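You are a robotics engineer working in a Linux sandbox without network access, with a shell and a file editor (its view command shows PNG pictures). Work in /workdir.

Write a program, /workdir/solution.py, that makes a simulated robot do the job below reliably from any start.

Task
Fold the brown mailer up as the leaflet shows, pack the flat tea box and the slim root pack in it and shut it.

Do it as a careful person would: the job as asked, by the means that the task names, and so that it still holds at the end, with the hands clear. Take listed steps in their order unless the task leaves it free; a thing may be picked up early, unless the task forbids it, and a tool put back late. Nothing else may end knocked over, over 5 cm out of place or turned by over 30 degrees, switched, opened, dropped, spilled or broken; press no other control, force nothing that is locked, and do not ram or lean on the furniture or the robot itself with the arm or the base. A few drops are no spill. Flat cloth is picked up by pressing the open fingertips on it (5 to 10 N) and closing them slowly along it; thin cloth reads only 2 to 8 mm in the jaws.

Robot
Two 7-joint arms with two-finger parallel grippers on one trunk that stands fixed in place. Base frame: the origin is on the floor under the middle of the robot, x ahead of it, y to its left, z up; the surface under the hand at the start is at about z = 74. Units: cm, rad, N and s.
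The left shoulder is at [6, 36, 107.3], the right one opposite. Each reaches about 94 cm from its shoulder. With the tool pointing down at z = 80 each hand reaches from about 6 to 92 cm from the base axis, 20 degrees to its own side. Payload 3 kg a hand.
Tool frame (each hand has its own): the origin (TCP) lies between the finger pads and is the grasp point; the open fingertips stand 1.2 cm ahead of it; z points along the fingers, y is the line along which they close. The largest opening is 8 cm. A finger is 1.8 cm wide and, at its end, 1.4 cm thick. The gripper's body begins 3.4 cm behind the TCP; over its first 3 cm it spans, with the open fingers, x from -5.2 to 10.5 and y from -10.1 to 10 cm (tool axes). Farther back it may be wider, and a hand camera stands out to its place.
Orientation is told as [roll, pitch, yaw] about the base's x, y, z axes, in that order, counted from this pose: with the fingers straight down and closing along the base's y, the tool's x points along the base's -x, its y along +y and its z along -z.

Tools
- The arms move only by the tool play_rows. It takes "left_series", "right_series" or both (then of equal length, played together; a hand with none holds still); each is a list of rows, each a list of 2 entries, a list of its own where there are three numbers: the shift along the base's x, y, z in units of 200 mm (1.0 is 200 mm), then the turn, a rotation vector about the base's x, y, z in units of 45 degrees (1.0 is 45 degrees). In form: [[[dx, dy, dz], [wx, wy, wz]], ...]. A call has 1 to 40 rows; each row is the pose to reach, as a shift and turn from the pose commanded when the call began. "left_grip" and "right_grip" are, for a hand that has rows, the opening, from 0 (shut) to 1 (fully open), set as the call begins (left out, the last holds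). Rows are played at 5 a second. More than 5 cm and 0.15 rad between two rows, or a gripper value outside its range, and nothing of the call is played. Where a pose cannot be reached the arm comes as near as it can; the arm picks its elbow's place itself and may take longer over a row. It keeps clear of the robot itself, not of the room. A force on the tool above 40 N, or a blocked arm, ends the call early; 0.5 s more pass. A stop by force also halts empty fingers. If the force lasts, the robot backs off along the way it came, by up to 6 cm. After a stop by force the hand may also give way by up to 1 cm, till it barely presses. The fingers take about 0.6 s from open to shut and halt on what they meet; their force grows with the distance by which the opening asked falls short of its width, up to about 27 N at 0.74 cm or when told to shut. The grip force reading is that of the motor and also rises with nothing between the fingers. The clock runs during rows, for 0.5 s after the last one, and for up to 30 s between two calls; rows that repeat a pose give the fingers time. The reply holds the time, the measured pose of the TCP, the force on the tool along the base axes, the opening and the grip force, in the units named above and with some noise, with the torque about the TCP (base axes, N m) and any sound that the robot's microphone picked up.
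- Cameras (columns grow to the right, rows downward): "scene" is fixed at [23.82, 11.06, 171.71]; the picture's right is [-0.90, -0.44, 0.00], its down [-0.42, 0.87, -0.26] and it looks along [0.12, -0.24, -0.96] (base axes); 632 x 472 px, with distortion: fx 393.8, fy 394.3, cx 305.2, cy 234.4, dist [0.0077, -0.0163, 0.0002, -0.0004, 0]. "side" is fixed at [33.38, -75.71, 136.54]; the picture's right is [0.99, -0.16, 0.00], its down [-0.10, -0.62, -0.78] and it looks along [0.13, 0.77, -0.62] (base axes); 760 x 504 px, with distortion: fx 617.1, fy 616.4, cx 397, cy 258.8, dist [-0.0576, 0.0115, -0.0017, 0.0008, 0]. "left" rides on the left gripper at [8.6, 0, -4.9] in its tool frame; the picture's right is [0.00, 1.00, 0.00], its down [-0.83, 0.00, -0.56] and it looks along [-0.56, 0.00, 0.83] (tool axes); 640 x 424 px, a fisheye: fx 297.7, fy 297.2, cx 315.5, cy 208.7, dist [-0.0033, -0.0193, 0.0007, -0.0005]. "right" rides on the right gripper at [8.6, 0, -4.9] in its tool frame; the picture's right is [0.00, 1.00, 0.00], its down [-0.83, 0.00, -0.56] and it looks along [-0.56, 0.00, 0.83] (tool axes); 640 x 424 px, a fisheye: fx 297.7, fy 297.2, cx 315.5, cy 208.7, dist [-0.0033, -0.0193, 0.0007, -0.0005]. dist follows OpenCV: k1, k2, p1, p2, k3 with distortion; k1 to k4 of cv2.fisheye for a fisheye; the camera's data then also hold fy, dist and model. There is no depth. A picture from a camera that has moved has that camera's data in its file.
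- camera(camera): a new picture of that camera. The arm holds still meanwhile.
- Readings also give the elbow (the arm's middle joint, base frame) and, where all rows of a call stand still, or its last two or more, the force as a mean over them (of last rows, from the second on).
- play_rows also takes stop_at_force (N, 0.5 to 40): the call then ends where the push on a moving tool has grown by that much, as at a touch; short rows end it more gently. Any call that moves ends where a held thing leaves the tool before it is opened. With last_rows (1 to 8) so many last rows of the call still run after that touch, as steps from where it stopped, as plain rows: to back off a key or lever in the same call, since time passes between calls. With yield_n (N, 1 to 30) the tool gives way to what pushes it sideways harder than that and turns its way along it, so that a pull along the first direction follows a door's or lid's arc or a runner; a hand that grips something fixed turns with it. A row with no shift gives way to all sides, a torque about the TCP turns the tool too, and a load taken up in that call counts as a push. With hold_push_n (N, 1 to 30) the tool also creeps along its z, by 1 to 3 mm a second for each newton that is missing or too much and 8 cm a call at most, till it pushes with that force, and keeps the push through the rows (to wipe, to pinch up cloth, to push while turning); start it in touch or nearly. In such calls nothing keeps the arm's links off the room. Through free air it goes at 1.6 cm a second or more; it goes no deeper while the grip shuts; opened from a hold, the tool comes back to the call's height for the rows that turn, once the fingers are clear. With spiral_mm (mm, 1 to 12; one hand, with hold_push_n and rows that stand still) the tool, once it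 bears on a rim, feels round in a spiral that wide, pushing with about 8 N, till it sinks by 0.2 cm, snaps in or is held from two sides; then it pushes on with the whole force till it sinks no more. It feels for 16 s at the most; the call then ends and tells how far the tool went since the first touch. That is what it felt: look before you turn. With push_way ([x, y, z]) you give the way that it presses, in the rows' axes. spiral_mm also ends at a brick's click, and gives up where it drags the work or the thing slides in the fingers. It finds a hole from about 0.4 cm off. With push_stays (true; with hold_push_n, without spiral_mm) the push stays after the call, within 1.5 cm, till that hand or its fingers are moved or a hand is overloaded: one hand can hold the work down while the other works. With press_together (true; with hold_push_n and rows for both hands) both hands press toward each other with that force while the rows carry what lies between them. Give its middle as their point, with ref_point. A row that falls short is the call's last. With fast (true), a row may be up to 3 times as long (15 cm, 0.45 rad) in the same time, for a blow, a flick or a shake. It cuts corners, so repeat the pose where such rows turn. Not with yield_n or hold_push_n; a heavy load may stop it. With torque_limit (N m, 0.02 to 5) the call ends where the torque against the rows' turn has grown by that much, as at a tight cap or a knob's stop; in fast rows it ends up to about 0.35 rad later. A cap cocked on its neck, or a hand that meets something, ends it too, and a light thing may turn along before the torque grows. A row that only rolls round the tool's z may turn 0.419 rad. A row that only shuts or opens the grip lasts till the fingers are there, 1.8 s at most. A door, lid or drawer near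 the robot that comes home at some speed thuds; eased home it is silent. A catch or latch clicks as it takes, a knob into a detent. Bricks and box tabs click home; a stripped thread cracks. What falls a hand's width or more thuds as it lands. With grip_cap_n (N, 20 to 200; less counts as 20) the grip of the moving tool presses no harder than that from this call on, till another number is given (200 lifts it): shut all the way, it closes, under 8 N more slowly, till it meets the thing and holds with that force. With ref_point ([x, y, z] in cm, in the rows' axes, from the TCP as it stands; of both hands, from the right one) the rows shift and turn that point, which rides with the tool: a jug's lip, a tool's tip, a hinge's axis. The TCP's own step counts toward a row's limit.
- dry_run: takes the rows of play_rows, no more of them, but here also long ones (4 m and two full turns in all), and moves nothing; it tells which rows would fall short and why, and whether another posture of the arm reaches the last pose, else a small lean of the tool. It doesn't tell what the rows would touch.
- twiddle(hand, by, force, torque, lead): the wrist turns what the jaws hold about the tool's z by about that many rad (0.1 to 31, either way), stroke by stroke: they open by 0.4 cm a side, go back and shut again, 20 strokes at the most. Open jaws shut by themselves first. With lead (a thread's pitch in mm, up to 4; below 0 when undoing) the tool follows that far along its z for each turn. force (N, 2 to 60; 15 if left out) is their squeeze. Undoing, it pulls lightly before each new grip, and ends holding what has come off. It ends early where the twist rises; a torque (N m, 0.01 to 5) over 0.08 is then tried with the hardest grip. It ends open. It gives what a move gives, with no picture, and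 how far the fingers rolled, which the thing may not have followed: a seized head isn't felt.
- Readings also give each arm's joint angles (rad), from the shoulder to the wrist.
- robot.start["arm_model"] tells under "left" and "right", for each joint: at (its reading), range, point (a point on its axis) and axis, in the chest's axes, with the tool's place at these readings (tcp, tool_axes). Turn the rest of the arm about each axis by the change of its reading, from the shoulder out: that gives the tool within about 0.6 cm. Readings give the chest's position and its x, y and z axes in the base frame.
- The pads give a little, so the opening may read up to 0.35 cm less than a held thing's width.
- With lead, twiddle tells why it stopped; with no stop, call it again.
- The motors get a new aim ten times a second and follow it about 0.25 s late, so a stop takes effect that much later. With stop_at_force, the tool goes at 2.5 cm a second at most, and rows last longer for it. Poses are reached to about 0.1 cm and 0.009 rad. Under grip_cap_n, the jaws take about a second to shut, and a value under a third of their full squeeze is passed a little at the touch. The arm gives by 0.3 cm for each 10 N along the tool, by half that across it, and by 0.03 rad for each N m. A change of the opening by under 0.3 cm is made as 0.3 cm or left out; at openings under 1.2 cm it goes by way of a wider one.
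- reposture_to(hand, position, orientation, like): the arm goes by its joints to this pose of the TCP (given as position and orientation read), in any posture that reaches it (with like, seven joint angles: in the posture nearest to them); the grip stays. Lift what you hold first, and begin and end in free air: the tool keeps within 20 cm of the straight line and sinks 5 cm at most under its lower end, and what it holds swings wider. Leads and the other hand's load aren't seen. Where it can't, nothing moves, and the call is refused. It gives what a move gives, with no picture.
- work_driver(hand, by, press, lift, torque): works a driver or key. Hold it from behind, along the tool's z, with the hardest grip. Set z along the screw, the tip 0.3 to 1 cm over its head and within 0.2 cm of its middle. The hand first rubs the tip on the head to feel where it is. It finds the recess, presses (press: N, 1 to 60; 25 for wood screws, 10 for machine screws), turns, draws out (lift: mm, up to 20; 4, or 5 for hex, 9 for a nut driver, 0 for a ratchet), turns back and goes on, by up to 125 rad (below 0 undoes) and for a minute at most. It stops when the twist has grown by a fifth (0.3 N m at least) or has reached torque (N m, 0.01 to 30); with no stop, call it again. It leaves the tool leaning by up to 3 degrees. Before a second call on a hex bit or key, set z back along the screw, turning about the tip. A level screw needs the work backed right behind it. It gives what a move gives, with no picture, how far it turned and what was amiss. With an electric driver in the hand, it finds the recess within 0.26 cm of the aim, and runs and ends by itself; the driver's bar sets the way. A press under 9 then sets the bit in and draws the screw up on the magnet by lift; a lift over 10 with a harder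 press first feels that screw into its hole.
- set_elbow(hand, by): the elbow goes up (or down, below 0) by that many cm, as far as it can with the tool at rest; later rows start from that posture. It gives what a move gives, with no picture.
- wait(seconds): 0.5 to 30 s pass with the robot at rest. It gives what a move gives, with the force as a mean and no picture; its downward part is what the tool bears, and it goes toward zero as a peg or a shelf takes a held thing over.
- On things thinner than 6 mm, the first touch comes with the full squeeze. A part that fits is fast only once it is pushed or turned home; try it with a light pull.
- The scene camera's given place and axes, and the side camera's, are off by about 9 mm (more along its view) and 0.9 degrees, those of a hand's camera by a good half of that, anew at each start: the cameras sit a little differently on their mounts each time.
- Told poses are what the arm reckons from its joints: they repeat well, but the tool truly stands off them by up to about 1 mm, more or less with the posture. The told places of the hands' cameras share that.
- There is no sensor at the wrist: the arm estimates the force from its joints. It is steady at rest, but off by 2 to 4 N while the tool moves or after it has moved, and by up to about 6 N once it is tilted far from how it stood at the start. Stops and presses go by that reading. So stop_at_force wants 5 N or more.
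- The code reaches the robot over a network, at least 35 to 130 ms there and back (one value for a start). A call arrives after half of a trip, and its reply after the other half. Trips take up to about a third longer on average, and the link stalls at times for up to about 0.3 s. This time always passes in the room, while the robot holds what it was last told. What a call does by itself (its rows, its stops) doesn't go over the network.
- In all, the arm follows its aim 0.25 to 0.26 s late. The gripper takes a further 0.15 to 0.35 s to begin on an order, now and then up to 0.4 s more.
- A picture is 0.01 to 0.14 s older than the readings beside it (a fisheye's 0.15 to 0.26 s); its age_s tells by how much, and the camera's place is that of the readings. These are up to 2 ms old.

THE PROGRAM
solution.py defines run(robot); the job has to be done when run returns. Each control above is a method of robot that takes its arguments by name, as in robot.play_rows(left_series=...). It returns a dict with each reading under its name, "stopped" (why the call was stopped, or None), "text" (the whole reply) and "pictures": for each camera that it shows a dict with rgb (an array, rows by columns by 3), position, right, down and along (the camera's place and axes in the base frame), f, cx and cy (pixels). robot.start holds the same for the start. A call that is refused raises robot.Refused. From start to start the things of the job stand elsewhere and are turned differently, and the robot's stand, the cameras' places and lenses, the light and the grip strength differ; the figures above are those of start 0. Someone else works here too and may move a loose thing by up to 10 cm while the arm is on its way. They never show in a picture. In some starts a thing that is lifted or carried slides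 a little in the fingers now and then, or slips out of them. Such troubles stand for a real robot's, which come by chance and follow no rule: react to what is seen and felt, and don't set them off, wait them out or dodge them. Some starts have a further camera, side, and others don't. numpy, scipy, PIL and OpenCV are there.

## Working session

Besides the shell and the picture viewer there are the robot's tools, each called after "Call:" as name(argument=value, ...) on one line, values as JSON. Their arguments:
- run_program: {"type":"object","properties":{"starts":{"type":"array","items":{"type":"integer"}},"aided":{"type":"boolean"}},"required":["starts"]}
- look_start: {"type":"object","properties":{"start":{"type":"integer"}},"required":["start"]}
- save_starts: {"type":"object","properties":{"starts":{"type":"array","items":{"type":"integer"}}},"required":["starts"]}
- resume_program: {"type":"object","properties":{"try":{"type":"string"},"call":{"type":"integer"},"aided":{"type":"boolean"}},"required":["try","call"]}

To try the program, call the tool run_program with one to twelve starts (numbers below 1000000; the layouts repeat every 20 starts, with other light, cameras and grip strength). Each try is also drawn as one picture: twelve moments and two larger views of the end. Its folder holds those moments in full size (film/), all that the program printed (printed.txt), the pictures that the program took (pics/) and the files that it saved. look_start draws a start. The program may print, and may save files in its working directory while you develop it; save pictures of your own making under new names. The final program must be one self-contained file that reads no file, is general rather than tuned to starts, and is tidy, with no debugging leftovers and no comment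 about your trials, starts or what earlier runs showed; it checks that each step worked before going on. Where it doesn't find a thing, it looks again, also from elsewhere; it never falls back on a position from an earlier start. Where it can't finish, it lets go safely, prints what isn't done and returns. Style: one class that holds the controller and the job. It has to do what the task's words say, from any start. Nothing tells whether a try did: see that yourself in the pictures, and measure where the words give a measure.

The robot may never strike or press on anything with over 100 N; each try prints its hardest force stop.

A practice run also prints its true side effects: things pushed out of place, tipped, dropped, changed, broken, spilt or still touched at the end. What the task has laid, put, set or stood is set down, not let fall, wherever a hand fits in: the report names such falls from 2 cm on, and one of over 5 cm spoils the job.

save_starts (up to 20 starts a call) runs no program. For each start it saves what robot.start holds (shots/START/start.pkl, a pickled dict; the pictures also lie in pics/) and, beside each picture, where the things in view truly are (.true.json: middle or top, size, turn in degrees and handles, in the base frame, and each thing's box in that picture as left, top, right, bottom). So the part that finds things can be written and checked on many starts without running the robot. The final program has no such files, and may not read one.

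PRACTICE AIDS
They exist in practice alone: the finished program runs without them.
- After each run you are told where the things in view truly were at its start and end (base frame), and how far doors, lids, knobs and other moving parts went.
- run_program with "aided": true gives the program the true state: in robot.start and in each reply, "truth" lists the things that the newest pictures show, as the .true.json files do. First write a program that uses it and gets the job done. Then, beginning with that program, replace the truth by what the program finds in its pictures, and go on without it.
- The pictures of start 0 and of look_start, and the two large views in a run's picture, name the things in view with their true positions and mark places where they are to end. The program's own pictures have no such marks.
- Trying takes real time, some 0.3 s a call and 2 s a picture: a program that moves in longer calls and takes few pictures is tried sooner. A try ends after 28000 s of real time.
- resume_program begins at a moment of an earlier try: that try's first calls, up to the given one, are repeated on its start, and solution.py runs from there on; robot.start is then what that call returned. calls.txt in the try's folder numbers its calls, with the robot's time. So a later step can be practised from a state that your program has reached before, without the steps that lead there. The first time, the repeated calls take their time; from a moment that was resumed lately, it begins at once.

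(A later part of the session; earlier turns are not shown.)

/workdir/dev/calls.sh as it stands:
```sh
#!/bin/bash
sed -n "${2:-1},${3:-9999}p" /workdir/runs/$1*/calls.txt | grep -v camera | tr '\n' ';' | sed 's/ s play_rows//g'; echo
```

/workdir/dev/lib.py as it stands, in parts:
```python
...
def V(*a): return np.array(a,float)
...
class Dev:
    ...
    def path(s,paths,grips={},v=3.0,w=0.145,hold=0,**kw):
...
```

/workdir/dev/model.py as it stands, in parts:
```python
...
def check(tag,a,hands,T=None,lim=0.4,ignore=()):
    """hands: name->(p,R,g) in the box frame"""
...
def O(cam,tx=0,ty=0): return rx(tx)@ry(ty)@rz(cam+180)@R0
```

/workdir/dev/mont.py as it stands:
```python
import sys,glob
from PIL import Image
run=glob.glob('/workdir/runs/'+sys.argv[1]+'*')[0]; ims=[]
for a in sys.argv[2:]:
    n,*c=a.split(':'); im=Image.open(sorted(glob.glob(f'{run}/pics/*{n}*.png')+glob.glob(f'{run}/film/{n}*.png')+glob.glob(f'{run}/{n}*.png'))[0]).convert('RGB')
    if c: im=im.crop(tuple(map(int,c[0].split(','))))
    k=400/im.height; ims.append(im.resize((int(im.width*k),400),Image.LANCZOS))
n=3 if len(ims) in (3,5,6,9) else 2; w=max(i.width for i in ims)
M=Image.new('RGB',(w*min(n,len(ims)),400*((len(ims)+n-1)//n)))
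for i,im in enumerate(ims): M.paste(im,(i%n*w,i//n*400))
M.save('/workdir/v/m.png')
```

```bash
cd /workdir && ls runs/038_start5 runs/038_start5/pics | head -40; cat runs/038_start5/printed.txt; python3 -c "
import json
d=json.load(open('shots/5/pics/000_scene.true.json'))
for t in d['things']: print(t)
print({k:v for k,v in d.items() if k!='things'})
"
```

```text
runs/038_start5:
calls.txt
film
film.png
pics
printed.txt
solution.py

runs/038_start5/pics:
145_right.json
145_right.png
146_side.json
146_side.png
149_right.json
149_right.png
150_side.json
150_side.png
152_right.json
152_right.png
153_side.json
153_side.png
155_right.json
155_right.png
156_side.json
156_side.png
158_right.json
158_right.png
159_side.json
159_side.png
161_right.json
161_right.png
162_side.json
162_side.png
164_right.json
164_right.png
166_side.json
166_side.png
168_right.json
168_right.png
169_side.json
roll [0, 0, 0, 82, 77, -1] [1. 0. 2.]
hem [6, 24, 18, 85, 76, -1] [4. 1. 4.]
60 [15, 58, 17, 90, 76, -1] [ 3. -1.  3.]
96 [20, 101, 14, 90, 76, -1] [2. 0. 4.]
over [21, 116, 13, 90, 76, -1] [3. 1. 3.]
up [21, 126, 12, 90, 76, -1] [ 7. -0.  5.]
down [7, 147, 13, 91, 82, -1] [-1.  1. 12.]
g2 [1, 151, 13, 91, 81, -1] [-1.  1.  3.]
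shut [0, 152, 14, 91, 79, -1] [-4.  2.  5.]
push [0, 152, 13, 91, 79, -1] [-3.  2.  5.]
done [8, 89, 6, 90, 77, -1] [0. 0. 0.]
{'name': 'brown mailer', 'centre': [53.1, -9.5, 74.1], 'size': [15.6, 9.3, 0.3], 'yaw': -103.0, 'tilt': 0, 'foot_top_z': [74.0, 74.3], 'box': [291, 230, 362, 312]}
{'name': 'flat tea box', 'centre': [56.3, -37.3, 74.8], 'size': [10.0, 5.0, 1.7], 'yaw': 169.0, 'tilt': 0, 'foot_top_z': [74.0, 75.7]}
{'name': 'brown mailer inside', 'top': [53.5, -9.6, 74.3], 'size': [11.2, 6.6], 'yaw': -103.0}
{'name': 'slim root pack', 'centre': [55.3, 18.7, 74.8], 'size': [12.0, 4.6, 1.7], 'yaw': -57.0, 'tilt': 0, 'foot_top_z': [74.0, 75.7], 'box': [249, 160, 280, 186]}
{'name': 'brown mailer left inner wall', 'centre': [56.9, 7.0, 74.1], 'handles': [[57.4, 9.0, 74.1]], 'moves': 'turns', 'axis': [0.97, -0.23, 0.0], 'pivot': [56.3, 4.3, 74.1], 'now': -0.0, 'shut_open': [90.0, 0.0], 'box': [270, 187, 314, 224]}
{'name': 'brown mailer left wall top', 'centre': [56.2, 4.0, 74.1], 'moves': 'turns', 'axis': [0.97, -0.23, 0.0], 'pivot': [56.1, 3.6, 74.1], 'now': -0.0, 'shut_open': [90.0, 0.0], 'box': [280, 207, 315, 226]}
{'name': 'brown mailer right inner wall', 'centre': [49.2, -26.1, 74.1], 'handles': [[48.8, -28.1, 74.1]], 'moves': 'turns', 'axis': [-0.97, 0.23, 0.0], 'pivot': [49.9, -23.4, 74.1], 'now': -0.0, 'shut_open': [90.0, 0.0], 'box': [353, 324, 382, 350]}
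{'name': 'brown mailer right wall top', 'centre': [49.9, -23.1, 74.1], 'moves': 'turns', 'axis': [-0.97, 0.23, 0.0], 'pivot': [50.0, -22.7, 74.1], 'now': -0.0, 'shut_open': [90.0, 0.0], 'box': [351, 322, 364, 330]}
{'name': 'brown mailer right outer wall', 'centre': [50.7, -20.0, 74.1], 'moves': 'turns', 'axis': [-0.97, 0.23, 0.0], 'pivot': [51.3, -17.2, 74.1], 'now': -0.0, 'shut_open': [90.0, 0.0], 'box': [323, 293, 363, 329]}
{'name': 'brown mailer left outer wall', 'centre': [55.5, 0.9, 74.1], 'moves': 'turns', 'axis': [0.97, -0.23, 0.0], 'pivot': [54.8, -1.9, 74.1], 'now': -0.0, 'shut_open': [90.0, 0.0], 'box': [279, 208, 328, 249]}
{'name': 'brown mailer right back ear', 'centre': [58.1, -20.4, 74.1], 'handles': [[57.4, -21.8, 74.1]], 'moves': 'turns', 'axis': [-0.97, 0.23, 0.0], 'pivot': [58.8, -18.5, 74.1], 'now': 0.0, 'shut_open': [90.0, 0.0], 'box': [362, 280, 386, 301]}
{'name': 'brown mailer left front ear', 'centre': [48.1, 1.4, 74.1], 'handles': [[48.7, 2.7, 74.1]], 'moves': 'turns', 'axis': [0.97, -0.23, 0.0], 'pivot': [47.4, -0.5, 74.1], 'now': -0.0, 'shut_open': [90.0, 0.0], 'box': [267, 235, 291, 261]}
{'name': 'brown mailer left back ear', 'centre': [62.4, -1.9, 74.1], 'handles': [[62.3, -0.4, 74.1]], 'moves': 'turns', 'axis': [0.97, -0.23, 0.0], 'pivot': [62.1, -3.9, 74.1], 'now': 0.0, 'shut_open': [90.0, 0.0], 'box': [323, 208, 350, 231]}
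{'name': 'brown mailer right front ear', 'centre': [43.8, -17.1, 74.1], 'handles': [[43.8, -18.6, 74.1]], 'moves': 'turns', 'axis': [-0.97, 0.23, 0.0], 'pivot': [44.0, -15.1, 74.1], 'now': -0.0, 'shut_open': [90.0, 0.0], 'box': [301, 312, 328, 331]}
{'name': 'brown mailer right lid wing', 'centre': [65.5, -21.4, 74.1], 'handles': [[66.0, -23.5, 74.1]], 'moves': 'turns', 'axis': [-0.97, 0.23, 0.0], 'pivot': [65.9, -19.4, 74.1], 'now': 0.0, 'shut_open': [90.0, 0.0], 'box': [383, 259, 418, 287]}
{'name': 'brown mailer left lid wing', 'centre': [69.5, -4.3, 74.1], 'handles': [[70.8, -2.6, 74.1]], 'moves': 'turns', 'axis': [0.97, -0.23, 0.0], 'pivot': [68.9, -6.3, 74.1], 'now': 0.0, 'shut_open': [90.0, 0.0], 'box': [352, 193, 384, 223]}
{'time_s': 0.0}
```

```bash
cd /workdir && ls runs/034_start5/pics runs/034_start5; cat runs/033_start5/printed.txt runs/034_start5/printed.txt runs/035_start5/printed.txt
```

```text
runs/034_start5:
calls.txt
film
film.png
pics
printed.txt
solution.py

runs/034_start5/pics:
169_right.json
169_right.png
170_side.json
170_side.png
172_right.json
172_right.png
173_side.json
173_side.png
175_right.json
175_right.png
176_side.json
176_side.png
178_right.json
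178_right.png
179_side.json
179_side.png
181_right.json
181_right.png
182_side.json
182_side.png
184_right.json
184_right.png
185_side.json
185_side.png
188_right.json
188_right.png
189_side.json
189_side.png
191_right.json
191_right.png
192_side.json
192_side.png
e60 [-0.1 -0.   0.2] y-89 t0 BW=90 FW=88 LBE=-9 L=-85 RBE=56 RFE=76 RLW=-2 F[1. 0. 2.]
e140 [0.  0.  0.2] y-89 t0 BW=75 FW=88 LBE=-9 L=-80 RBE=134 RFE=76 RLW=-2 F[1. 1. 1.]
rest [0.  0.  0.2] y-90 t0 BW=72 FW=88 LBE=-9 RBE=77 RFE=76 RLW=-2 
open [-0.2  0.2  0.2] y-89 t1 BW=72 FW=89 LBE=-9 RBE=77 RFE=77 RIW=16 RLW=-2 ROW=20 RWT=53 
d [-0.1  0.2  0.2] y-89 t0 BW=72 FW=89 LBE=-9 RBE=77 RFE=83 RIW=14 RLW=-2 ROW=37 RWT=80 
e [-0.2  0.2  0.2] y-89 t0 BW=72 FW=89 LBE=-9 RBE=77 RFE=86 RIW=12 RLW=-2 ROW=57 RWT=81 F[ 7. -1. 11.]
f [-0.2  0.2  0.2] y-89 t0 BW=72 FW=89 LBE=-9 L=-79 RBE=87 RFE=89 RIW=10 RLW=-2 ROW=84 RWT=80 F[ 2. -0.  5.]
p5 [-0.1  0.1  0.2] y-89 t0 BW=71 FW=89 LBE=-9 L=-79 RBE=89 RFE=89 RIW=61 RLW=-2 ROW=88 RWT=89 F[-1. -1.  2.]
g2 [0.  0.  0.1] y-90 t0 BW=71 FW=89 LBE=-9 L=-79 RBE=89 RFE=89 RIW=81 RLW=-2 ROW=89 RWT=85 F[-4. -1.  2.]
g1.4 [0.  0.  0.1] y-90 t0 BW=71 FW=89 LBE=-9 L=-79 RBE=89 RFE=89 RIW=100 RLW=-2 ROW=89 RWT=73 F[-3. -1.  3.]
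g0.6 [0.  0.  0.2] y-90 t0 BW=71 FW=89 LBE=-9 L=-79 RBE=90 RFE=90 RIW=111 RLW=-2 ROW=90 RWT=69 F[-3. -1.  3.]
g0 [0.  0.  0.2] y-90 t0 BW=71 FW=89 LBE=-9 L=-79 RBE=90 RFE=90 RIW=111 RLW=-2 ROW=90 RWT=69 F[-3. -4.  6.]
0.91
done [-0.1 -0.   0.2] y-90 t0 BW=71 FW=90 LBE=-9 L=-79 RBE=89 RFE=89 RIW=94 RLW=-2 ROW=88 RWT=68 
z1.7 [0.  0.  0.2] y-90 t0 BW=71 FW=89 LBE=-9 RBE=90 RFE=90 RIW=111 RLW=-2 ROW=90 RWT=69 F[-4. -2. 11.]
z1.5 [0.  0.  0.2] y-90 t0 BW=71 FW=89 LBE=-9 RBE=89 RFE=89 RIW=110 RLW=-2 ROW=90 RWT=70 F[-4. -4. 16.]
z1.3 [0.  0.  0.2] y-90 t0 BW=71 FW=89 LBE=-9 RBE=89 RFE=89 RIW=105 RLW=-2 ROW=90 RWT=75 F[-3. -5. 20.]
   >> 214.8 ['heard: click']
z1.1 [0.  0.  0.2] y-90 t0 BW=71 FW=89 LBE=-9 RBE=89 RFE=89 RIW=99 RLW=-2 ROW=90 RWT=82 F[-3. -5. 22.]
z0.9 [0.  0.  0.2] y-90 t0 BW=71 FW=89 LBE=-9 RBE=89 RFE=89 RIW=98 RLW=-2 ROW=90 RWT=83 F[-4. -5. 24.]
z0.7 [0.  0.  0.2] y-90 t0 BW=71 FW=89 LBE=-9 RBE=89 RFE=89 RIW=97 RLW=-2 ROW=90 RWT=84 F[-3. -6. 28.]
open [-0.1 -0.   0.2] y-90 t0 BW=71 FW=90 LBE=-9 RBE=89 RFE=89 RIW=96 RLW=-2 ROW=90 RWT=83 
up [-0.1 -0.   0.2] y-90 t0 BW=71 FW=90 LBE=-9 RBE=89 RFE=89 RIW=96 RLW=-2 ROW=90 RWT=83 
push [ 0.  -0.7  0.1] y-91 t0 BW=74 FW=91 LBE=-9 L=-54 RFE=89 RIW=99 RLW=-2 ROW=90 RWT=81 TF=70 F[ 5. 16.  8.]
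free [0.  0.  0.2] y-90 t1 BW=73 FW=91 LBE=-9 L=-66 RIW=100 RLW=-2 ROW=90 RWT=79 TF=76 
free2 [ 0.  -0.1  0.1] y-90 t0 BW=73 LBE=-9 L=-66 RBE=90 RLW=-2 RWT=79 TF=76 
ears [0.  0.  0.2] y-90 t0 BW=73 FW=90 LBE=78 LFE=92 L=-69 RBE=90 RIW=100 ROW=90 RWT=79 
roll [0.2 0.  1.9] y-90 t13 BW=73 FW=90 LBE=78 LFE=92 L=-69 RBE=90 RIW=100 ROW=90 RWT=79 
[-16.3  -0.    5.8]
a [10, 33, 23] [-3.  0.  2.]
(14, 4.3) [10, 50, 23] [-3.  0.  1.]
(12.8, 4.9) [14, 67, 21] [-4. -1.  2.]
(11.6, 5.6) [24, 74, 21] [-3. -0. -0.]
(10.4, 6.3) [36, 77, 18] [-2. -1.  1.]
(9.3, 7) [48, 72, 16] [-3. -2. -0.]
open [31, 94, 16] [-4. -1.  4.]
e [35, 112, 6] [-15.  -4.  12.]
   >> 298.7 ['stopped in row 5 (left hand): the force on the tool passed its limit at 45 N (the readings are from after the ']
f [39, 104, 8] [-5. -0.  4.]
   >> 300.9 ['stopped in row 7 (left hand): the force on the tool passed its limit at 52 N (the readings are from after the ']
p5 [42, 105, 14] [-2.  1.  6.]
   >> 302.3 ['stopped in row 3 (left hand): the force on the tool passed its limit at 71 N (the readings are from after the ']
   >> 303.4 ['stopped in row 3 (left hand): the force on the tool passed its limit at 65 N (the readings are from after the ']
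shut [11, 95, 38] [-6. -3. 12.]
down [14, 100, 42] [-2. -0.  2.]
   >> 308.4 ['left hand out of reach, approached as far as the arm can: row 3 (row 3: the arm would meet the other arm; shor']
done [1.3 0.1 0.2] y-92 t0 BW=72 FW=90 LBE=78 LFE=92 LIW=28 LOW=22 LWT=63 RBE=89 RIW=100 ROW=90 RWT=79 
```

```bash
cd /workdir && python3 dev/mont.py 034 192_side:250,120,600,400 191_right && cp v/m.png v/m1.png; python3 - <<'E'
import sys; sys.path.insert(0,'dev')
from geo import *
import glob
print(glob.glob('/workdir/pics/*')[:10])
E
```

```text
[]
```

View /workdir/v/m.png

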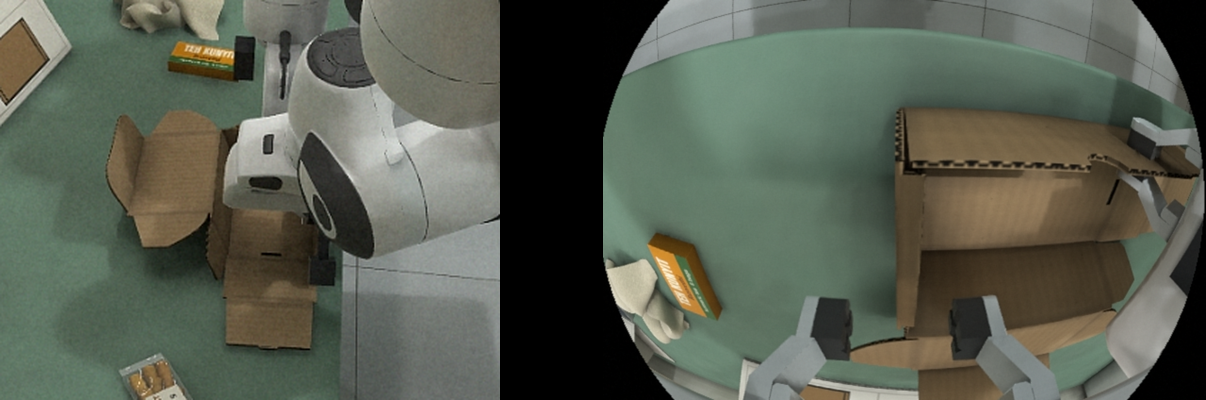

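```bash
cd /workdir && ls runs | tr '\n' ' '; for r in 005 006 007 008 009; do echo "## $r"; cat runs/${r}_*/printed.txt | cut -c1-150 | head -40; done
```

```text
002_start7 003_start7 004_start14 005_start15 006_start16 007_start16 008_start16 009_start16 010_start16 011_start16 012_start16 013_start16 014_start16 015_start16 016_start0 016_start11 016_start15 016_start16 016_start5 017_start5 018_start5 019_start5 020_start5 021_start5 022_start5 023_start5 024_start5 025_start5 026_start5 027_start5 028_start5 029_start5 030_start5 031_start5 032_start5 033_start5 034_start5 035_start5 036_start5 037_start5 038_start5 ## 005
   >> 39.4 ["stopped in row 19 (right hand): the force on the tool changed by as much as was asked; the commanded pose now lies on the row's line, as 
0 h 1.24 down in tool [-0. -0.  1.] [-0.7 -0.8  0.8] [0.04, 0.04, 0.11]
   >> 46.1 ["stopped in row 19 (right hand): the force on the tool changed by as much as was asked; the commanded pose now lies on the row's line, as 
y-15 h 1.43 down in tool [0.26 0.01 0.97] [-0.2  1.5 -1. ] [-0.11, 0.13, 0.06]
   >> 52.8 ["stopped in row 19 (right hand): the force on the tool changed by as much as was asked; the commanded pose now lies on the row's line, as 
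y-25 h 1.51 down in tool [ 0.42 -0.    0.91] [-1.9 -0.7  2.9] [0.04, 0.2, 0.01]
   >> 59.3 ["stopped in row 19 (right hand): the force on the tool changed by as much as was asked; the commanded pose now lies on the row's line, as 
y-35 h 1.52 down in tool [0.57 0.   0.82] [ 1.1 -0.1 -1.5] [0.19, 0.22, 0.02]
   >> 65.0 ["stopped in row 15 (right hand): the force on the tool changed by as much as was asked; the commanded pose now lies on the row's line, as 
y-45 h 3.23 down in tool [ 0.7  -0.    0.71] [ 0.2 -0.2 -2.8] [0.27, 0.14, -0.14]
   >> 70.2 ["stopped in row 12 (right hand): the force on the tool changed by as much as was asked; the commanded pose now lies on the row's line, as 
y-55 h 5.01 down in tool [ 0.82 -0.    0.57] [ 0.6  0.7 -1.4] [0.12, 0.19, -0.04]
   >> 74.3 ["stopped in row 8 (right hand): the force on the tool changed by as much as was asked; the commanded pose now lies on the row's line, as f
y-65 h 7.03 down in tool [ 0.91 -0.    0.42] [ 1.1 -0.4 -3.4] [0.32, 0.26, -0.14]
   >> 82.5 ["stopped in row 19 (right hand): the force on the tool changed by as much as was asked; the commanded pose now lies on the row's line, as 
y15 h 1.43 down in tool [-0.26  0.    0.97] [-0.9  1.6  1.1] [-0.11, -0.07, 0.25]
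   >> 89.0 ["stopped in row 19 (right hand): the force on the tool changed by as much as was asked; the commanded pose now lies on the row's line, as 
y25 h 1.5 down in tool [-0.42 -0.    0.91] [-1.1 -1.1  2.8] [0.29, -0.11, 0.18]
   >> 95.5 ["stopped in row 19 (right hand): the force on the tool changed by as much as was asked; the commanded pose now lies on the row's line, as 
y35 h 1.51 down in tool [-0.57 -0.    0.82] [-0.6  0.3  0.3] [0.0, 0.03, 0.19]
   >> 102.7 ["stopped in row 19 (right hand): the force on the tool changed by as much as was asked; the commanded pose now lies on the row's line, as
x15 h 1.54 down in tool [-0.   -0.26  0.97] [-1.6  1.1  1.7] [-0.14, -0.18, 0.0]
   >> 109.2 ["stopped in row 19 (right hand): the force on the tool changed by as much as was asked; the commanded pose now lies on the row's line, as
x25 h 1.68 down in tool [-0.   -0.42  0.91] [-0.1  0.6 -0.5] [-0.1, 0.09, -0.07]
   >> 115.1 ['stops so far: 1, the hardest at 40 N', 'stopped in row 17 (right hand): the force on the tool passed its limit at 40 N (the readings are
x35 h 2.54 down in tool [ 0.   -0.58  0.82] [-1.7 -0.1  3.4] [-0.02, -0.29, -0.14]
   >> 116.4 ['stops so far: 1, the hardest at 40 N']
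   >> 117.4 ['stops so far: 1, the hardest at 40 N']
   >> 120.7 ['stops so far: 1, the hardest at 40 N', "stopped in row 14 (right hand): the force on the tool changed by as much as was asked; the comma
x45 h 4.16 down in tool [-0.   -0.7   0.71] [-1.2 -0.1 -0.1] [-0.08, 0.02, -0.13]
   >> 121.7 ['stops so far: 1, the hardest at 40 N']
## 006
fit [37.92 -2.72 74.  ] -77.72 11
   >> 7.5 ["stopped in row 6 (left hand): the force on the tool changed by as much as was asked; the commanded pose now lies on the row's line, as far
left on floor [-5.5   1.95  1.76] [0.2 0.8 1. ]
left on floor [-5.49  1.96  1.74] [-1.   1.3  8.5]
   >> 12.9 ["stopped in row 7 (right hand): the force on the tool changed by as much as was asked; the commanded pose now lies on the row's line, as f
z0 0.09394596370651698 [-0.2  0.4  2.7]
-10.5 [ 1.05 -1.76 -0.2 ] [-0.84  0.39  0.7 ]
-10.3 [ 0.94 -1.33 -0.5 ] [-0.79  0.58  0.7 ]
-10.2 [ 1.29 -1.61  0.  ] [-0.72  0.46  0.7 ]
[-0.03 -1.53 -0.8 ] [-0.64  0.34  0.7 ]
Traceback (most recent call last):
  File "solution.py", line 107, in run
    d.angles('20',('right','scene'))
    ~~~~~~~~^^^^^^^^^^^^^^^^^^^^^^^^
  File "solution.py", line 69, in angles
    print(tag,'t',s.s['t'],m.get('centre'),m.get('yaw'),'tilt',m.get('tilt'),' '.join(f"{ab(k)}={t['now']:.0f}" for k,t in sorted(seen.items()) if 'no
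                  ~~~^^^^^
KeyError: 't'
## 007
fit [37.92 -2.72 74.  ] -77.72 11
   >> 7.5 ["stopped in row 6 (left hand): the force on the tool changed by as much as was asked; the commanded pose now lies on the row's line, as far
left on floor [-5.5   1.95  1.76] [0.2 0.8 1. ]
left on floor [-5.49  1.96  1.74] [-1.2  1.4  8.9]
   >> 13.5 ["stopped in row 7 (right hand): the force on the tool changed by as much as was asked; the commanded pose now lies on the row's line, as f
z0 0.08394596370651186 [ 0.2 -1.5  3.3]
-10.5 [-0.05 -0.71  3.6 ] [-1.07 -0.69  8.7 ]
-10.3 [ 1.11 -1.47  2.2 ] [-1.53 -0.9   9.1 ]
-10.2 [ 1.22 -1.9   1.4 ] [-1.36 -0.62  8.6 ]
[ 1.   -3.39  1.2 ] [-1.51 -1.31  9.  ]
20 t 22.6 [38.1, -2.7, 74.1] -77.0 tilt 0 BW=0 FW=0 LBE=0 LFE=0 LIW=-0 LLW=0 LOW=0 LWT=-0 RFE=0 RIW=-0 ROW=0 RWT=-0
[ 0.03 -0.31  0.6 ] [-1.78  0.29 11.  ]
held 45 t 25.3 [38.1, -2.7, 74.1] -77.0 tilt 0 BW=0 FW=0 LBE=0 LFE=0 LIW=-0 LLW=0 LOW=0 LWT=-0 RBE=0 RFE=0 ROW=0 RWT=-0
back 20 t 27.8 [38.1, -2.7, 74.1] -77.0 tilt 0 BW=0 FW=0 LBE=0 LFE=0 LIW=-0 LLW=0 LOW=0 LWT=-0 RFE=0 RIW=-0 ROW=0 RWT=-0
[-0.74 -1.07  0.8 ] [-1.65 -1.48  9.  ]
held 70 t 31.4 [38.1, -2.7, 74.1] -77.0 tilt 0 BW=0 FW=0 LBE=0 LFE=0 LIW=-0 LLW=0 LOW=0 LWT=-0 RBE=0 RFE=0 ROW=0 RWT=-0
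back 20 t 34.9 [38.1, -2.7, 74.1] -77.0 tilt 0 BW=0 FW=0 LBE=0 LFE=0 LIW=-0 LLW=0 LOW=0 LWT=-0 RFE=0 RIW=-0 ROW=0 RWT=-0
[ 0.49 -1.03 -0.2 ] [-1.61 -1.29  8.9 ]
held 90 t 39.3 [38.1, -2.7, 74.1] -77.0 tilt 0 BW=0 FW=0 LBE=0 LFE=0 LIW=-0 LLW=0 LOW=0 LWT=-0 RBE=0 RFE=0 ROW=-0 RWT=-0
back 30 t 43.2 [38.1, -2.7, 74.1] -77.0 tilt 0 BW=0 FW=0 LBE=0 LFE=0 LIW=-0 LLW=0 LOW=0 LWT=-0 RFE=0 RIW=0 ROW=-0 RWT=-0
[-1.06 -1.1   1.7 ] [-2.25  0.49 10.9 ]
held 110 t 48.0 [38.1, -2.7, 74.1] -77.0 tilt 0 BW=0 FW=0 LBE=0 LFE=0 LIW=-0 LLW=0 LOW=0 LWT=-0 RBE=0 RFE=0 ROW=-0 RWT=-0
back 50 t 51.9 [38.1, -2.7, 74.1] -77.0 tilt 0 BW=0 FW=0 LBE=0 LFE=0 LIW=-0 LLW=0 LOW=0 LWT=-0 RBE=0 RFE=0 ROW=-0 RWT=-0
[-1.53 -1.41  1.3 ] [-2.07  0.35 10.9 ]
held 130 t 56.7 [38.1, -2.7, 74.1] -77.0 tilt 0 BW=0 FW=0 LBE=0 LFE=0 LIW=-0 LOW=0 LWT=-0 RBE=0 RFE=0 RIW=0 ROW=-0 RWT=-0
back 70 t 60.6 [38.1, -2.7, 74.1] -77.0 tilt 0 BW=0 FW=0 LBE=0 LFE=0 LIW=-0 LLW=0 LOW=0 LWT=-0 RBE=0 RFE=0 ROW=-0 RWT=-0
waited t 60.6 [38.1, -2.7, 74.1] -77.0 tilt 0 BW=0 FW=0 LBE=0 LFE=0 LIW=-0 LLW=0 LOW=0 LWT=-0 RBE=0 RFE=0 RIW=0 ROW=-0 RWT=-0
## 008
fit [37.92 -2.72 74.  ] -77.72 11
left on floor [-5.51 -0.03  1.72] [-3.5  2.8 21.7]
z0 0.09394596370651698 [-0.9 -1.3  2.3]
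-10.7 [  0.03 -10.64   0.12] [-0.3  -1.37  2.6 ] [-3.7  -2.88 22.4 ]
-10.5 [ -0.01 -10.54   0.1 ] [ 0.19 -2.4   4.4 ] [-3.46 -2.73 22.4 ]
-10.4 [ -0.04 -10.38   0.1 ] [-1.56  0.34  2.  ] [-3.48 -2.82 22.3 ]
-10.3 [ -0.03 -10.38   0.08] [-2.79 -1.54  4.5 ] [-3.46 -2.73 22.3 ]
-10.2 [  0.01 -10.27   0.11] [ 0.22 -3.22  2.4 ] [-3.62 -3.   22.4 ]
[ 0.3  -0.99  0.7 ] [-3.46 -2.73 22.3 ]
20 t 25.3 [38.0, -2.7, 74.1] -78.0 tilt 0 
## 009
fit [37.92 -2.72 74.  ] -77.72 11
left on floor [-5.5  -0.02  1.72] [-3.5  2.2 22.6]
z0 0.09394596370651698 [-0.1 -1.6  3. ]
-10.4 [  0.04 -10.37   0.09] [ 1.36 -0.81  0.4 ] [-3.36 -2.75 22.9 ] 8.0
-10.3 [  0.01 -10.32   0.11] [ 0.98 -2.57  0.8 ] [-2.93 -2.64 22.7 ] 8.0
-10.2 [  0.01 -10.31   0.1 ] [ 1.57 -3.62  0.9 ] [-2.91 -2.54 22.6 ] 8.0
-10.1 [  0.04 -10.27   0.08] [ 1.88 -5.94  2.  ] [-2.86 -2.34 22.4 ] 8.0
-10.0 [  0.05 -10.24   0.09] [ 3.2  -7.86  2.7 ] [-2.86 -1.83 22.2 ] 8.0
-9.9 [  0.05 -10.2    0.09] [ 2.87 -8.91  3.1 ] [-2.72 -1.66 22.  ] 8.0
[-0.51 -2.35  0.2 ] [-2.5  -0.68 21.9 ]
20 t 27.2 [38.1, -2.7, 74.1] -77.0 tilt 0 
```

```bash
cd /workdir && for r in 010 011 012 013 014 015 016 017 018 019 020; do echo "## $(ls -d runs/${r}_*)"; grep -h -E '^(140|rest)' runs/${r}_*/printed.txt | cut -c1-100 | head -3; done; dev/calls.sh 016 1 30
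```

```text
## runs/010_start16
## runs/011_start16
## runs/012_start16
## runs/013_start16
## runs/014_start16
## runs/015_start16
## runs/016_start0
runs/016_start11
runs/016_start15
runs/016_start16
runs/016_start5
140 finger r 4.05 a 134.4 FW 44.9 [  0.32 -18.48   2.2 ] [0.21 1.79 2.2 ] 26
rest finger r 4.50 a 51.1 FW 36.8 [0.79 1.51 1.5 ] [0.17 0.68 0.6 ] 6
140 finger r 4.30 a 139.4 FW 0.0 [ 1.14 -0.74  1.3 ] [-0.    0.03  0.1 ] 0
## runs/017_start5
rest FW 63.3 [ 1.   0.5 -0.3] [-0.   0.   0.1] 0
rest FW 63.1 [1.4 0.3 0.3] [-0.   0.   0.1] 0
rest FW 42.8 [0.7 0.5 1.5] [-0.   0.   0.1] 0
## runs/018_start5
rest FW 71.5
rest FW 65.9
rest FW 63.3
## runs/019_start5
## runs/020_start5
1 3.9;2 5.2;3 6.7;4 8.0;5 11.1;6 11.8;7 13.8;10 17.1;11 18.3;12 20.3;13 21.1;14 21.8;1 2.8;2 4.2;3 5.8;4 7.2;5 9.7;6 10.6;7 12.7;10 16.0;11 17.6;12 19.6;13 27.2;14 30.4;16 33.5;
```

```bash
cd /workdir && for r in 011 012 013 014 015; do echo "## $r"; cat runs/${r}_*/printed.txt | cut -c1-110 | grep -v '>>' | head -24; done; for s in 0 11 15 16 5; do echo $s; cut -c1-100 runs/016_start$s/printed.txt | grep -v '>>'|head -7; done
```

```text
## 011
0 finger r 5.67 a -0.4 FW 0.0 [ 2.82 -8.93  3.1 ] [38.0, -2.7, 74.1]
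8 finger r 5.14 a 5.7 FW 5.5 [  4.34 -10.4    0.2 ] [38.4, -2.5, 74.1]
16 finger r 4.81 a 16.2 FW 0.2 [0.24 0.15 1.  ] [38.5, -2.5, 74.1]
24 finger r 4.81 a 24.6 FW 0.2 [ 0.51 -0.93  0.6 ] [38.5, -2.5, 74.1]
32 finger r 4.77 a 32.9 FW 0.2 [ 0.53 -0.84  1.1 ] [38.5, -2.5, 74.1]
45 finger r 4.79 a 47.5 FW 0.2 [ 0.55 -0.74  1.6 ] [38.5, -2.5, 74.1]
60 finger r 4.81 a 62.7 FW 0.2 [-1.08 -0.27  1.3 ] [38.5, -2.5, 74.1]
## 012
fit [37.92 -2.72 74.  ] -77.72 11
hand [33.53 -2.7  75.52] [0.0, -0.002, -1.618] [3.2 0.2 7.6]
dragged t 14.7 [33.3, -2.9, 74.1] -86.0 tilt 0 
fit [33.31 -2.87 74.  ] -86.3 12
under finger r 5.66 a -8.8 FW 0.0 [-0.9  -3.05  1.  ] [-3.96 -0.75 22.9 ] [33.3, -2.9, 74.1] 0
held finger r 5.47 a 9.3 FW 12.9 [ 0.03 -4.21 -2.1 ] [-3.64 -0.57 22.5 ] [33.4, -2.9, 74.1] 0
back finger r 5.59 a -7.0 FW 1.2 [ 0.53 -1.14  2.  ] [-3.75 -0.66 22.6 ] [33.4, -2.9, 74.1] 0
held finger r 5.21 a 27.9 FW 29.3 [  4.42 -10.71   1.3 ] [-2.88  1.89 21.6 ] [33.5, -2.9, 74.1] 0
back finger r 5.57 a -6.5 FW 12.1 [1.22 0.22 1.9 ] [-2.81  1.48 21.9 ] [33.5, -2.9, 74.1] 0
held finger r 4.92 a 47.8 FW 47.5 [ 0.95 -6.98  1.5 ] [-1.91  2.93 21.3 ] [33.7, -2.9, 74.1] 0
back finger r 5.56 a -7.1 FW 22.1 [-1.29 -1.42  2.2 ] [-2.13  2.64 21.4 ] [33.6, -2.9, 74.1] 0
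held finger r 4.81 a 67.3 FW 56.2 [  4.53 -10.51  -0.3 ] [-4.24  5.79 20.9 ] [34.2, -2.7, 74.4] 2
back finger r 5.38 a 10.2 FW 26.8 [-0.51 -0.07  2.4 ] [-4.6  3.3 22.1] [34.2, -2.7, 74.1] 0
held finger r 4.82 a 89.5 FW 26.8 [ 2.16 -0.74  2.  ] [-4.41  3.09 22.2 ] [34.2, -2.7, 74.1] 0
back finger r 5.01 a 30.4 FW 26.8 [1.   0.04 1.7 ] [-4.42  2.99 22.2 ] [34.2, -2.7, 74.1] 0
held finger r 4.76 a 110.0 FW 26.8 [ 0.07 -0.51  1.1 ] [-4.69  3.41 22.6 ] [34.2, -2.7, 74.1] 0
back finger r 4.83 a 50.7 FW 26.8 [ 0.84 -0.96  2.3 ] [-4.58  3.5  22.4 ] [34.2, -2.7, 74.1] 0
20 s finger r 4.83 a 50.7 FW 26.8 [ 0.84 -0.96  2.3 ] [-4.58  3.5  22.4 ] [34.1, -2.7, 74.1] 0
## 013
   short left 0.84
   short right 7.8
under finger r 4.49 a 12.0 FW 27.6 [-1.23 -2.64  0.4 ] [34.1, -2.7, 74.1] 0
held finger r 4.55 a 69.0 FW 61.1 [ 0.25 -4.8   0.7 ] [34.1, -2.7, 74.6] 5
   back finger r 4.52 a 20.8 FW 33.0 [ 0.85 -1.05  0.2 ] [34.1, -2.7, 74.1] 0
held finger r 4.50 a 88.1 FW 62.1 [-0.36 -8.04 -1.  ] [34.4, -2.7, 75.4] 16
   back finger r 4.50 a 30.7 FW 39.3 [ 0.95 -1.06  1.  ] [34.2, -2.8, 74.1] 0
held finger r 4.42 a 87.8 FW 53.6 [-1.11 -7.62  0.7 ] [34.5, -2.7, 75.5] 18
   back finger r 4.52 a 29.9 FW 38.3 [ 0.76 -2.25  1.  ] [34.2, -2.8, 74.1] 0
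held finger r 4.38 a 88.5 FW 53.7 [ 0.84 -6.82 -0.6 ] [34.5, -2.7, 75.5] 17
   back finger r 4.51 a 30.4 FW 38.5 [ 1.55 -1.06  0.9 ] [34.2, -2.8, 74.1] 0
held finger r 4.34 a 107.3 FW 49.3 [  1.48 -12.38  -2.1 ] [34.9, -2.7, 76.3] 27
   back finger r 4.49 a 39.5 FW 44.2 [ 0.54 -2.31  0.4 ] [34.4, -2.8, 74.1] 0
held finger r 4.17 a 116.5 FW 49.4 [ 1.22 -1.91  1.3 ] [36.3, -2.4, 75.6] 18
   back finger r 4.52 a 48.5 FW 33.3 [ 0.54 -1.71  1.9 ] [36.5, -2.3, 74.8] 8
held finger r 4.52 a 150.3 FW 34.4 [ 0.46 -0.28  0.1 ] [41.3, -0.6, 74.3] 2
   back finger r 4.49 a 58.4 FW 33.3 [ 0.07 -0.82  1.5 ] [41.3, -0.6, 74.3] 2
held finger r 4.55 a 164.4 FW 33.3 [ 1.22 -0.6   2.5 ] [41.6, -0.5, 74.3] 2
   back finger r 4.48 a 65.0 FW 33.2 [ 0.9  -0.04  0.2 ] [41.6, -0.5, 74.3] 2
30 s finger r 4.48 a 65.0 FW 32.6 [ 0.9  -0.04  0.2 ] [41.4, -0.6, 74.3] 2
## 014
   short left 0.84
under finger r 4.52 a 12.1 FW 26.8 [-0.36 -1.66  1.9 ] [34.1, -2.7, 74.1] 0
held finger r 4.44 a 68.4 FW 69.9 [ 0.47 -4.73  0.7 ] [34.1, -2.7, 74.1] 0
   back finger r 4.45 a 21.0 FW 34.8 [ 0.56 -0.29  1.9 ] [34.2, -2.7, 74.1] 0
held finger r 4.51 a 89.8 FW 91.1 [ 1.12 -4.43  1.1 ] [34.2, -2.8, 74.1] 0
   back finger r 4.48 a 30.4 FW 46.4 [-0.79 -0.48  2.4 ] [34.2, -2.8, 74.1] 0
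held finger r 4.48 a 90.0 FW 90.8 [ 0.88 -3.38  1.9 ] [34.2, -2.8, 74.1] 0
   back finger r 4.47 a 29.8 FW 52.6 [-0.11 -0.69  1.1 ] [34.2, -2.8, 74.1] 0
held finger r 4.44 a 109.2 FW 110.3 [-1.75 -4.68  2.1 ] [34.2, -2.8, 74.1] 0
   back finger r 4.43 a 39.2 FW 58.8 [-0.83 -0.78  2.5 ] [34.2, -2.8, 74.1] 0
held finger r 4.56 a 124.6 FW 125.7 [ 0.96 -0.96  5.1 ] [34.2, -2.8, 74.1] 0
   back finger r 4.48 a 45.7 FW 66.8 [-0.3   0.66  2.5 ] [34.2, -2.8, 74.1] 0
   short left 0.85
held finger r 4.58 a 145.1 FW 144.1 [ 0.77 -5.99 10.6 ] [34.5, -2.7, 74.1] 0
   back finger r 4.48 a 57.5 FW 81.8 [ 0.02 -0.51  1.4 ] [34.5, -2.8, 74.2] 1
held finger r 4.88 a 146.6 FW 141.5 [-1.33 -0.7   8.  ] [35.0, -2.7, 74.1] 0
   back finger r 4.29 a 63.3 FW 83.3 [ 0.78 -0.83  1.5 ] [35.1, -2.8, 74.2] 0
30 s finger r 4.29 a 63.3 FW 83.3 [ 0.78 -0.83  1.5 ] [35.1, -2.8, 74.2] 0
## 015
held 30 finger r 4.52 a 131.7 FW 132.6 [-0.17 -3.01  1.7 ] [35.2, -2.8, 74.1] 0
   back finger r 4.54 a 69.7 FW 83.3 [0.31 0.05 0.4 ] [35.2, -2.8, 74.1] 0
held 30 finger r 4.52 a 131.5 FW 131.9 [-1.38 -3.63  2.8 ] [35.3, -2.8, 74.1] 0
   back finger r 4.50 a 69.8 FW 83.3 [-0.08 -0.49  0.9 ] [35.3, -2.8, 74.1] 0
held 60 finger r 4.53 a 131.9 FW 131.7 [ 2.34 -1.18  4.4 ] [35.3, -2.9, 74.1] 0
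   back finger r 4.49 a 69.6 FW 83.3 [-0.03 -2.12  1.6 ] [35.3, -2.9, 74.1] 0
held 120 finger r 4.50 a 132.1 FW 131.4 [ 1.23 -1.21  4.3 ] [35.4, -2.9, 74.1] 0
   back finger r 4.49 a 69.4 FW 83.3 [0.82 0.68 0.3 ] [35.4, -2.9, 74.1] 0
held 0 finger r 4.51 a 136.9 FW 136.4 [ 0.4 -3.2  3.2] [35.4, -2.9, 74.1] 0
   back finger r 4.51 a 69.6 FW 83.3 [-0.72 -0.7   1.5 ] [35.4, -2.9, 74.1] 0
held 0 finger r 4.55 a 139.3 FW 138.6 [-1.35 -4.04  6.6 ] [35.4, -2.9, 74.1] 0
   back finger r 4.49 a 70.0 FW 83.3 [ 0.48 -0.79  1.5 ] [35.4, -2.9, 74.1] 0
120 s finger r 4.49 a 70.0 FW 83.3 [ 0.48 -0.79  1.5 ] [35.4, -2.9, 74.1] 0
0
fit [38.01 -7.61 74.  ] -109.8 12
goal [31.54 -7.18 74.  ] -93.8
fit [34.28 -7.47 74.  ] -93.87 13
   short right 31.16
   short right 26.67
Traceback (most recent call last):
11
fit [ 47.02 -12.18  74.  ] -70.74 12
   short left 0.66
goal [ 39.29 -12.11  74.  ] -90.5
fit [ 41.6  -11.92  74.  ] -82.92 12
   short right 2.1
90 finger r 4.54 a 46.7 FW 39.0 [0.74 1.12 0.4 ] [0.13 0.39 0.5 ] 5
140 finger r 4.05 a 134.4 FW 44.9 [  0.32 -18.48   2.2 ] [0.21 1.79 2.2 ] 26
15
fit [35.61 10.93 74.  ] -70.16 10
goal [31.75 10.88 74.  ] -89.2
fit [32.64 10.83 74.  ] -84.37 13
   short right 28.9
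   short right 23.71
Traceback (most recent call last):
16
fit [37.92 -2.72 74.  ] -77.72 11
goal [34.78 -2.36 74.  ] -96.5
fit [35.47 -2.4  74.  ] -92.82 13
   short right 2.77
   short right 7.73
90 finger r 6.94 a 6.7 FW 0.0 [-0.83 -1.54  1.2 ] [-0.    0.03  0.1 ] 0
140 finger r 4.30 a 139.4 FW 0.0 [ 1.14 -0.74  1.3 ] [-0.    0.03  0.1 ] 0
5
fit [53.08 -9.52 74.  ] -103.05 13
   short left 0.69
goal [44.09 -9.01 74.  ] -93.3
fit [46.82 -8.9  74.  ] -90.03 13
90 finger r 4.40 a 87.7 FW 86.3 [ 1.6 -3.5 -0.8] [0.2  0.28 0.1 ] 0
140 finger r 4.38 a 136.1 FW 135.7 [ 1.9 -1.6  5.6] [0.2  0.28 0.1 ] 0
rest finger r 4.56 a 50.5 FW 79.3 [1.7 0.9 0.9] [0.2  0.28 0.1 ] 0
```

```bash
cd /workdir
cat > dev/c2.py <<'E'
import sys; sys.path.insert(0,'/workdir/dev')
from model import *
def cs(a): return np.cos(np.radians(a)),np.sin(np.radians(a))
def fw(f,side=-1,x=4.5,lean=20,r=3.9):
    c,n=cs(f); return V(side*x,-4.66-r*c,.15+r*n),O(0 if side>0 else 180,90-f,side*lean),.3
def outer(x,z,lam,g,y=0):
    R=O(-90,0,lam); c,n=cs(lam); k=-g/2
    return V(x+k*c,y,z-k*n)-1.22*R[:,2],R,g
def pin(o,p,i,s=3.9):
    e=lambda a:V(cs(a)[0],0,cs(a)[1])
    return V(7.84,0,.15)+5.69*e(o)+.69*e(o+p)+s*e(o+p+i),O(-90,0,90-o-p-i),.3
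base=dict(f=90,b=80,l=-80,t=71,feR=85,beR=85,feL=80,beL=80)
for x,lean,r in ((4.5,20,3.9),(2.5,25,4.1),(2.5,30,4.3),(3,25,4.1)):
    print(x,lean,r)
    H=fw(90,-1,x,lean,r)
    for o,p,i in ((10,30,15),(50,10,5),(90,-10,0),(90,0,0)):
        check(f'  pin{o},{p}',dict(base,oR=o,pR=p,iR=i),{'L':H,'R':pin(o,p,i)},ignore=('LFW','RiR'))
    for a in ((8.2,3.8,38,4),(8.1,3.2,16,4),(8.1,2,4,4),(8,1.1,0,1)):
        check(f'  {a}',dict(base,oR=90,pR=90,iR=90),{'L':H,'R':outer(*a)},ignore=('LFW','RiR','RoR'))
E
python3 dev/c2.py
```

```text
4.5 20 3.9
  pin10,30 L:low 2.6tip+ R:low 2.4palm | gap 12.2 box/body
  pin50,10 L:low 2.6tip+ R:low 6.9tip- | gap 9.1 box/body
  pin90,-10 L:low 2.6tip+ R:low 8.9tip- | gap 2.9 box/body
  pin90,0 L:low 2.6tip+ R:low 9.2tip+ | gap 0.9 box/body
  (8.2, 3.8, 38, 4) L:low 2.6tip+ R:low 2.9tip- R.tip-~feR 0.2 R.tip-~beR 0.2 | gap 4.8 box/palm
  (8.1, 3.2, 16, 4) L:low 2.6tip+ R:low 2.8tip- R.tip-~feR 0.1 R.tip-~beR 0.1 | gap 0.8 box/body
  (8.1, 2, 4, 4) L:low 2.6tip+ R:low 1.9tip- R.tip-~feR 0.1 R.tip-~beR 0.1 | gap 0.4 body/body
  (8, 1.1, 0, 1) L:low 2.6tip+ R:low 1.1tip+ R.tip-~feR -0.0 R.tip-~beR -0.0 R.palm~oR -0.3 R.palm~pR -0.3 R.palm~iR -0.3 | gap 0.8 box/body
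2.5 25 4.1
  pin10,30 L:low 2.8tip+ R:low 2.4palm | gap 10.6 box/body
  pin50,10 L:low 2.8tip+ R:low 6.9tip- | gap 7.9 box/body
  pin90,-10 L:low 2.8tip+ R:low 8.9tip- | gap 2.0 box/body
  pin90,0 L:low 2.8tip+ R:low 9.2tip+ | gap 0.8 box/body
  (8.2, 3.8, 38, 4) L:low 2.8tip+ R:low 2.9tip- R.tip-~feR 0.2 R.tip-~beR 0.2 | gap 3.6 box/palm
  (8.1, 3.2, 16, 4) L:low 2.8tip+ R:low 2.8tip- R.tip-~feR 0.1 R.tip-~beR 0.1 | gap 0.8 box/body
  (8.1, 2, 4, 4) L:low 2.8tip+ R:low 1.9tip- R.tip-~feR 0.1 R.tip-~beR 0.1 | gap -0.8 body/body
  (8, 1.1, 0, 1) L:low 2.8tip+ R:low 1.1tip+ R.tip-~feR -0.0 R.tip-~beR -0.0 R.palm~oR -0.3 R.palm~pR -0.3 R.palm~iR -0.3 | gap -0.4 palm/body
2.5 30 4.3
  pin10,30 L:low 2.9tip+ R:low 2.4palm | gap 11.1 box/body
  pin50,10 L:low 2.9tip+ R:low 6.9tip- | gap 8.4 box/body
  pin90,-10 L:low 2.9tip+ R:low 8.9tip- | gap 2.5 box/body
  pin90,0 L:low 2.9tip+ R:low 9.2tip+ | gap 0.8 box/body
  (8.2, 3.8, 38, 4) L:low 2.9tip+ R:low 2.9tip- R.tip-~feR 0.2 R.tip-~beR 0.2 | gap 4.0 box/palm
  (8.1, 3.2, 16, 4) L:low 2.9tip+ R:low 2.8tip- R.tip-~feR 0.1 R.tip-~beR 0.1 | gap 0.8 box/body
  (8.1, 2, 4, 4) L:low 2.9tip+ R:low 1.9tip- R.tip-~feR 0.1 R.tip-~beR 0.1 | gap -0.7 body/body
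  (8, 1.1, 0, 1) L:low 2.9tip+ R:low 1.1tip+ R.tip-~feR -0.0 R.tip-~beR -0.0 R.palm~oR -0.3 R.palm~pR -0.3 R.palm~iR -0.3 | gap -0.0 palm/body
3 25 4.1
  pin10,30 L:low 2.8tip+ R:low 2.4palm | gap 11.1 box/body
  pin50,10 L:low 2.8tip+ R:low 6.9tip- | gap 8.4 box/body
  pin90,-10 L:low 2.8tip+ R:low 8.9tip- | gap 2.3 box/body
  pin90,0 L:low 2.8tip+ R:low 9.2tip+ | gap 0.8 box/body
  (8.2, 3.8, 38, 4) L:low 2.8tip+ R:low 2.9tip- R.tip-~feR 0.2 R.tip-~beR 0.2 | gap 4.0 box/palm
  (8.1, 3.2, 16, 4) L:low 2.8tip+ R:low 2.8tip- R.tip-~feR 0.1 R.tip-~beR 0.1 | gap 0.8 box/body
  (8.1, 2, 4, 4) L:low 2.8tip+ R:low 1.9tip- R.tip-~feR 0.1 R.tip-~beR 0.1 | gap -0.7 body/body
  (8, 1.1, 0, 1) L:low 2.8tip+ R:low 1.1tip+ R.tip-~feR -0.0 R.tip-~beR -0.0 R.palm~oR -0.3 R.palm~pR -0.3 R.palm~iR -0.3 | gap 0.1 palm/body
```

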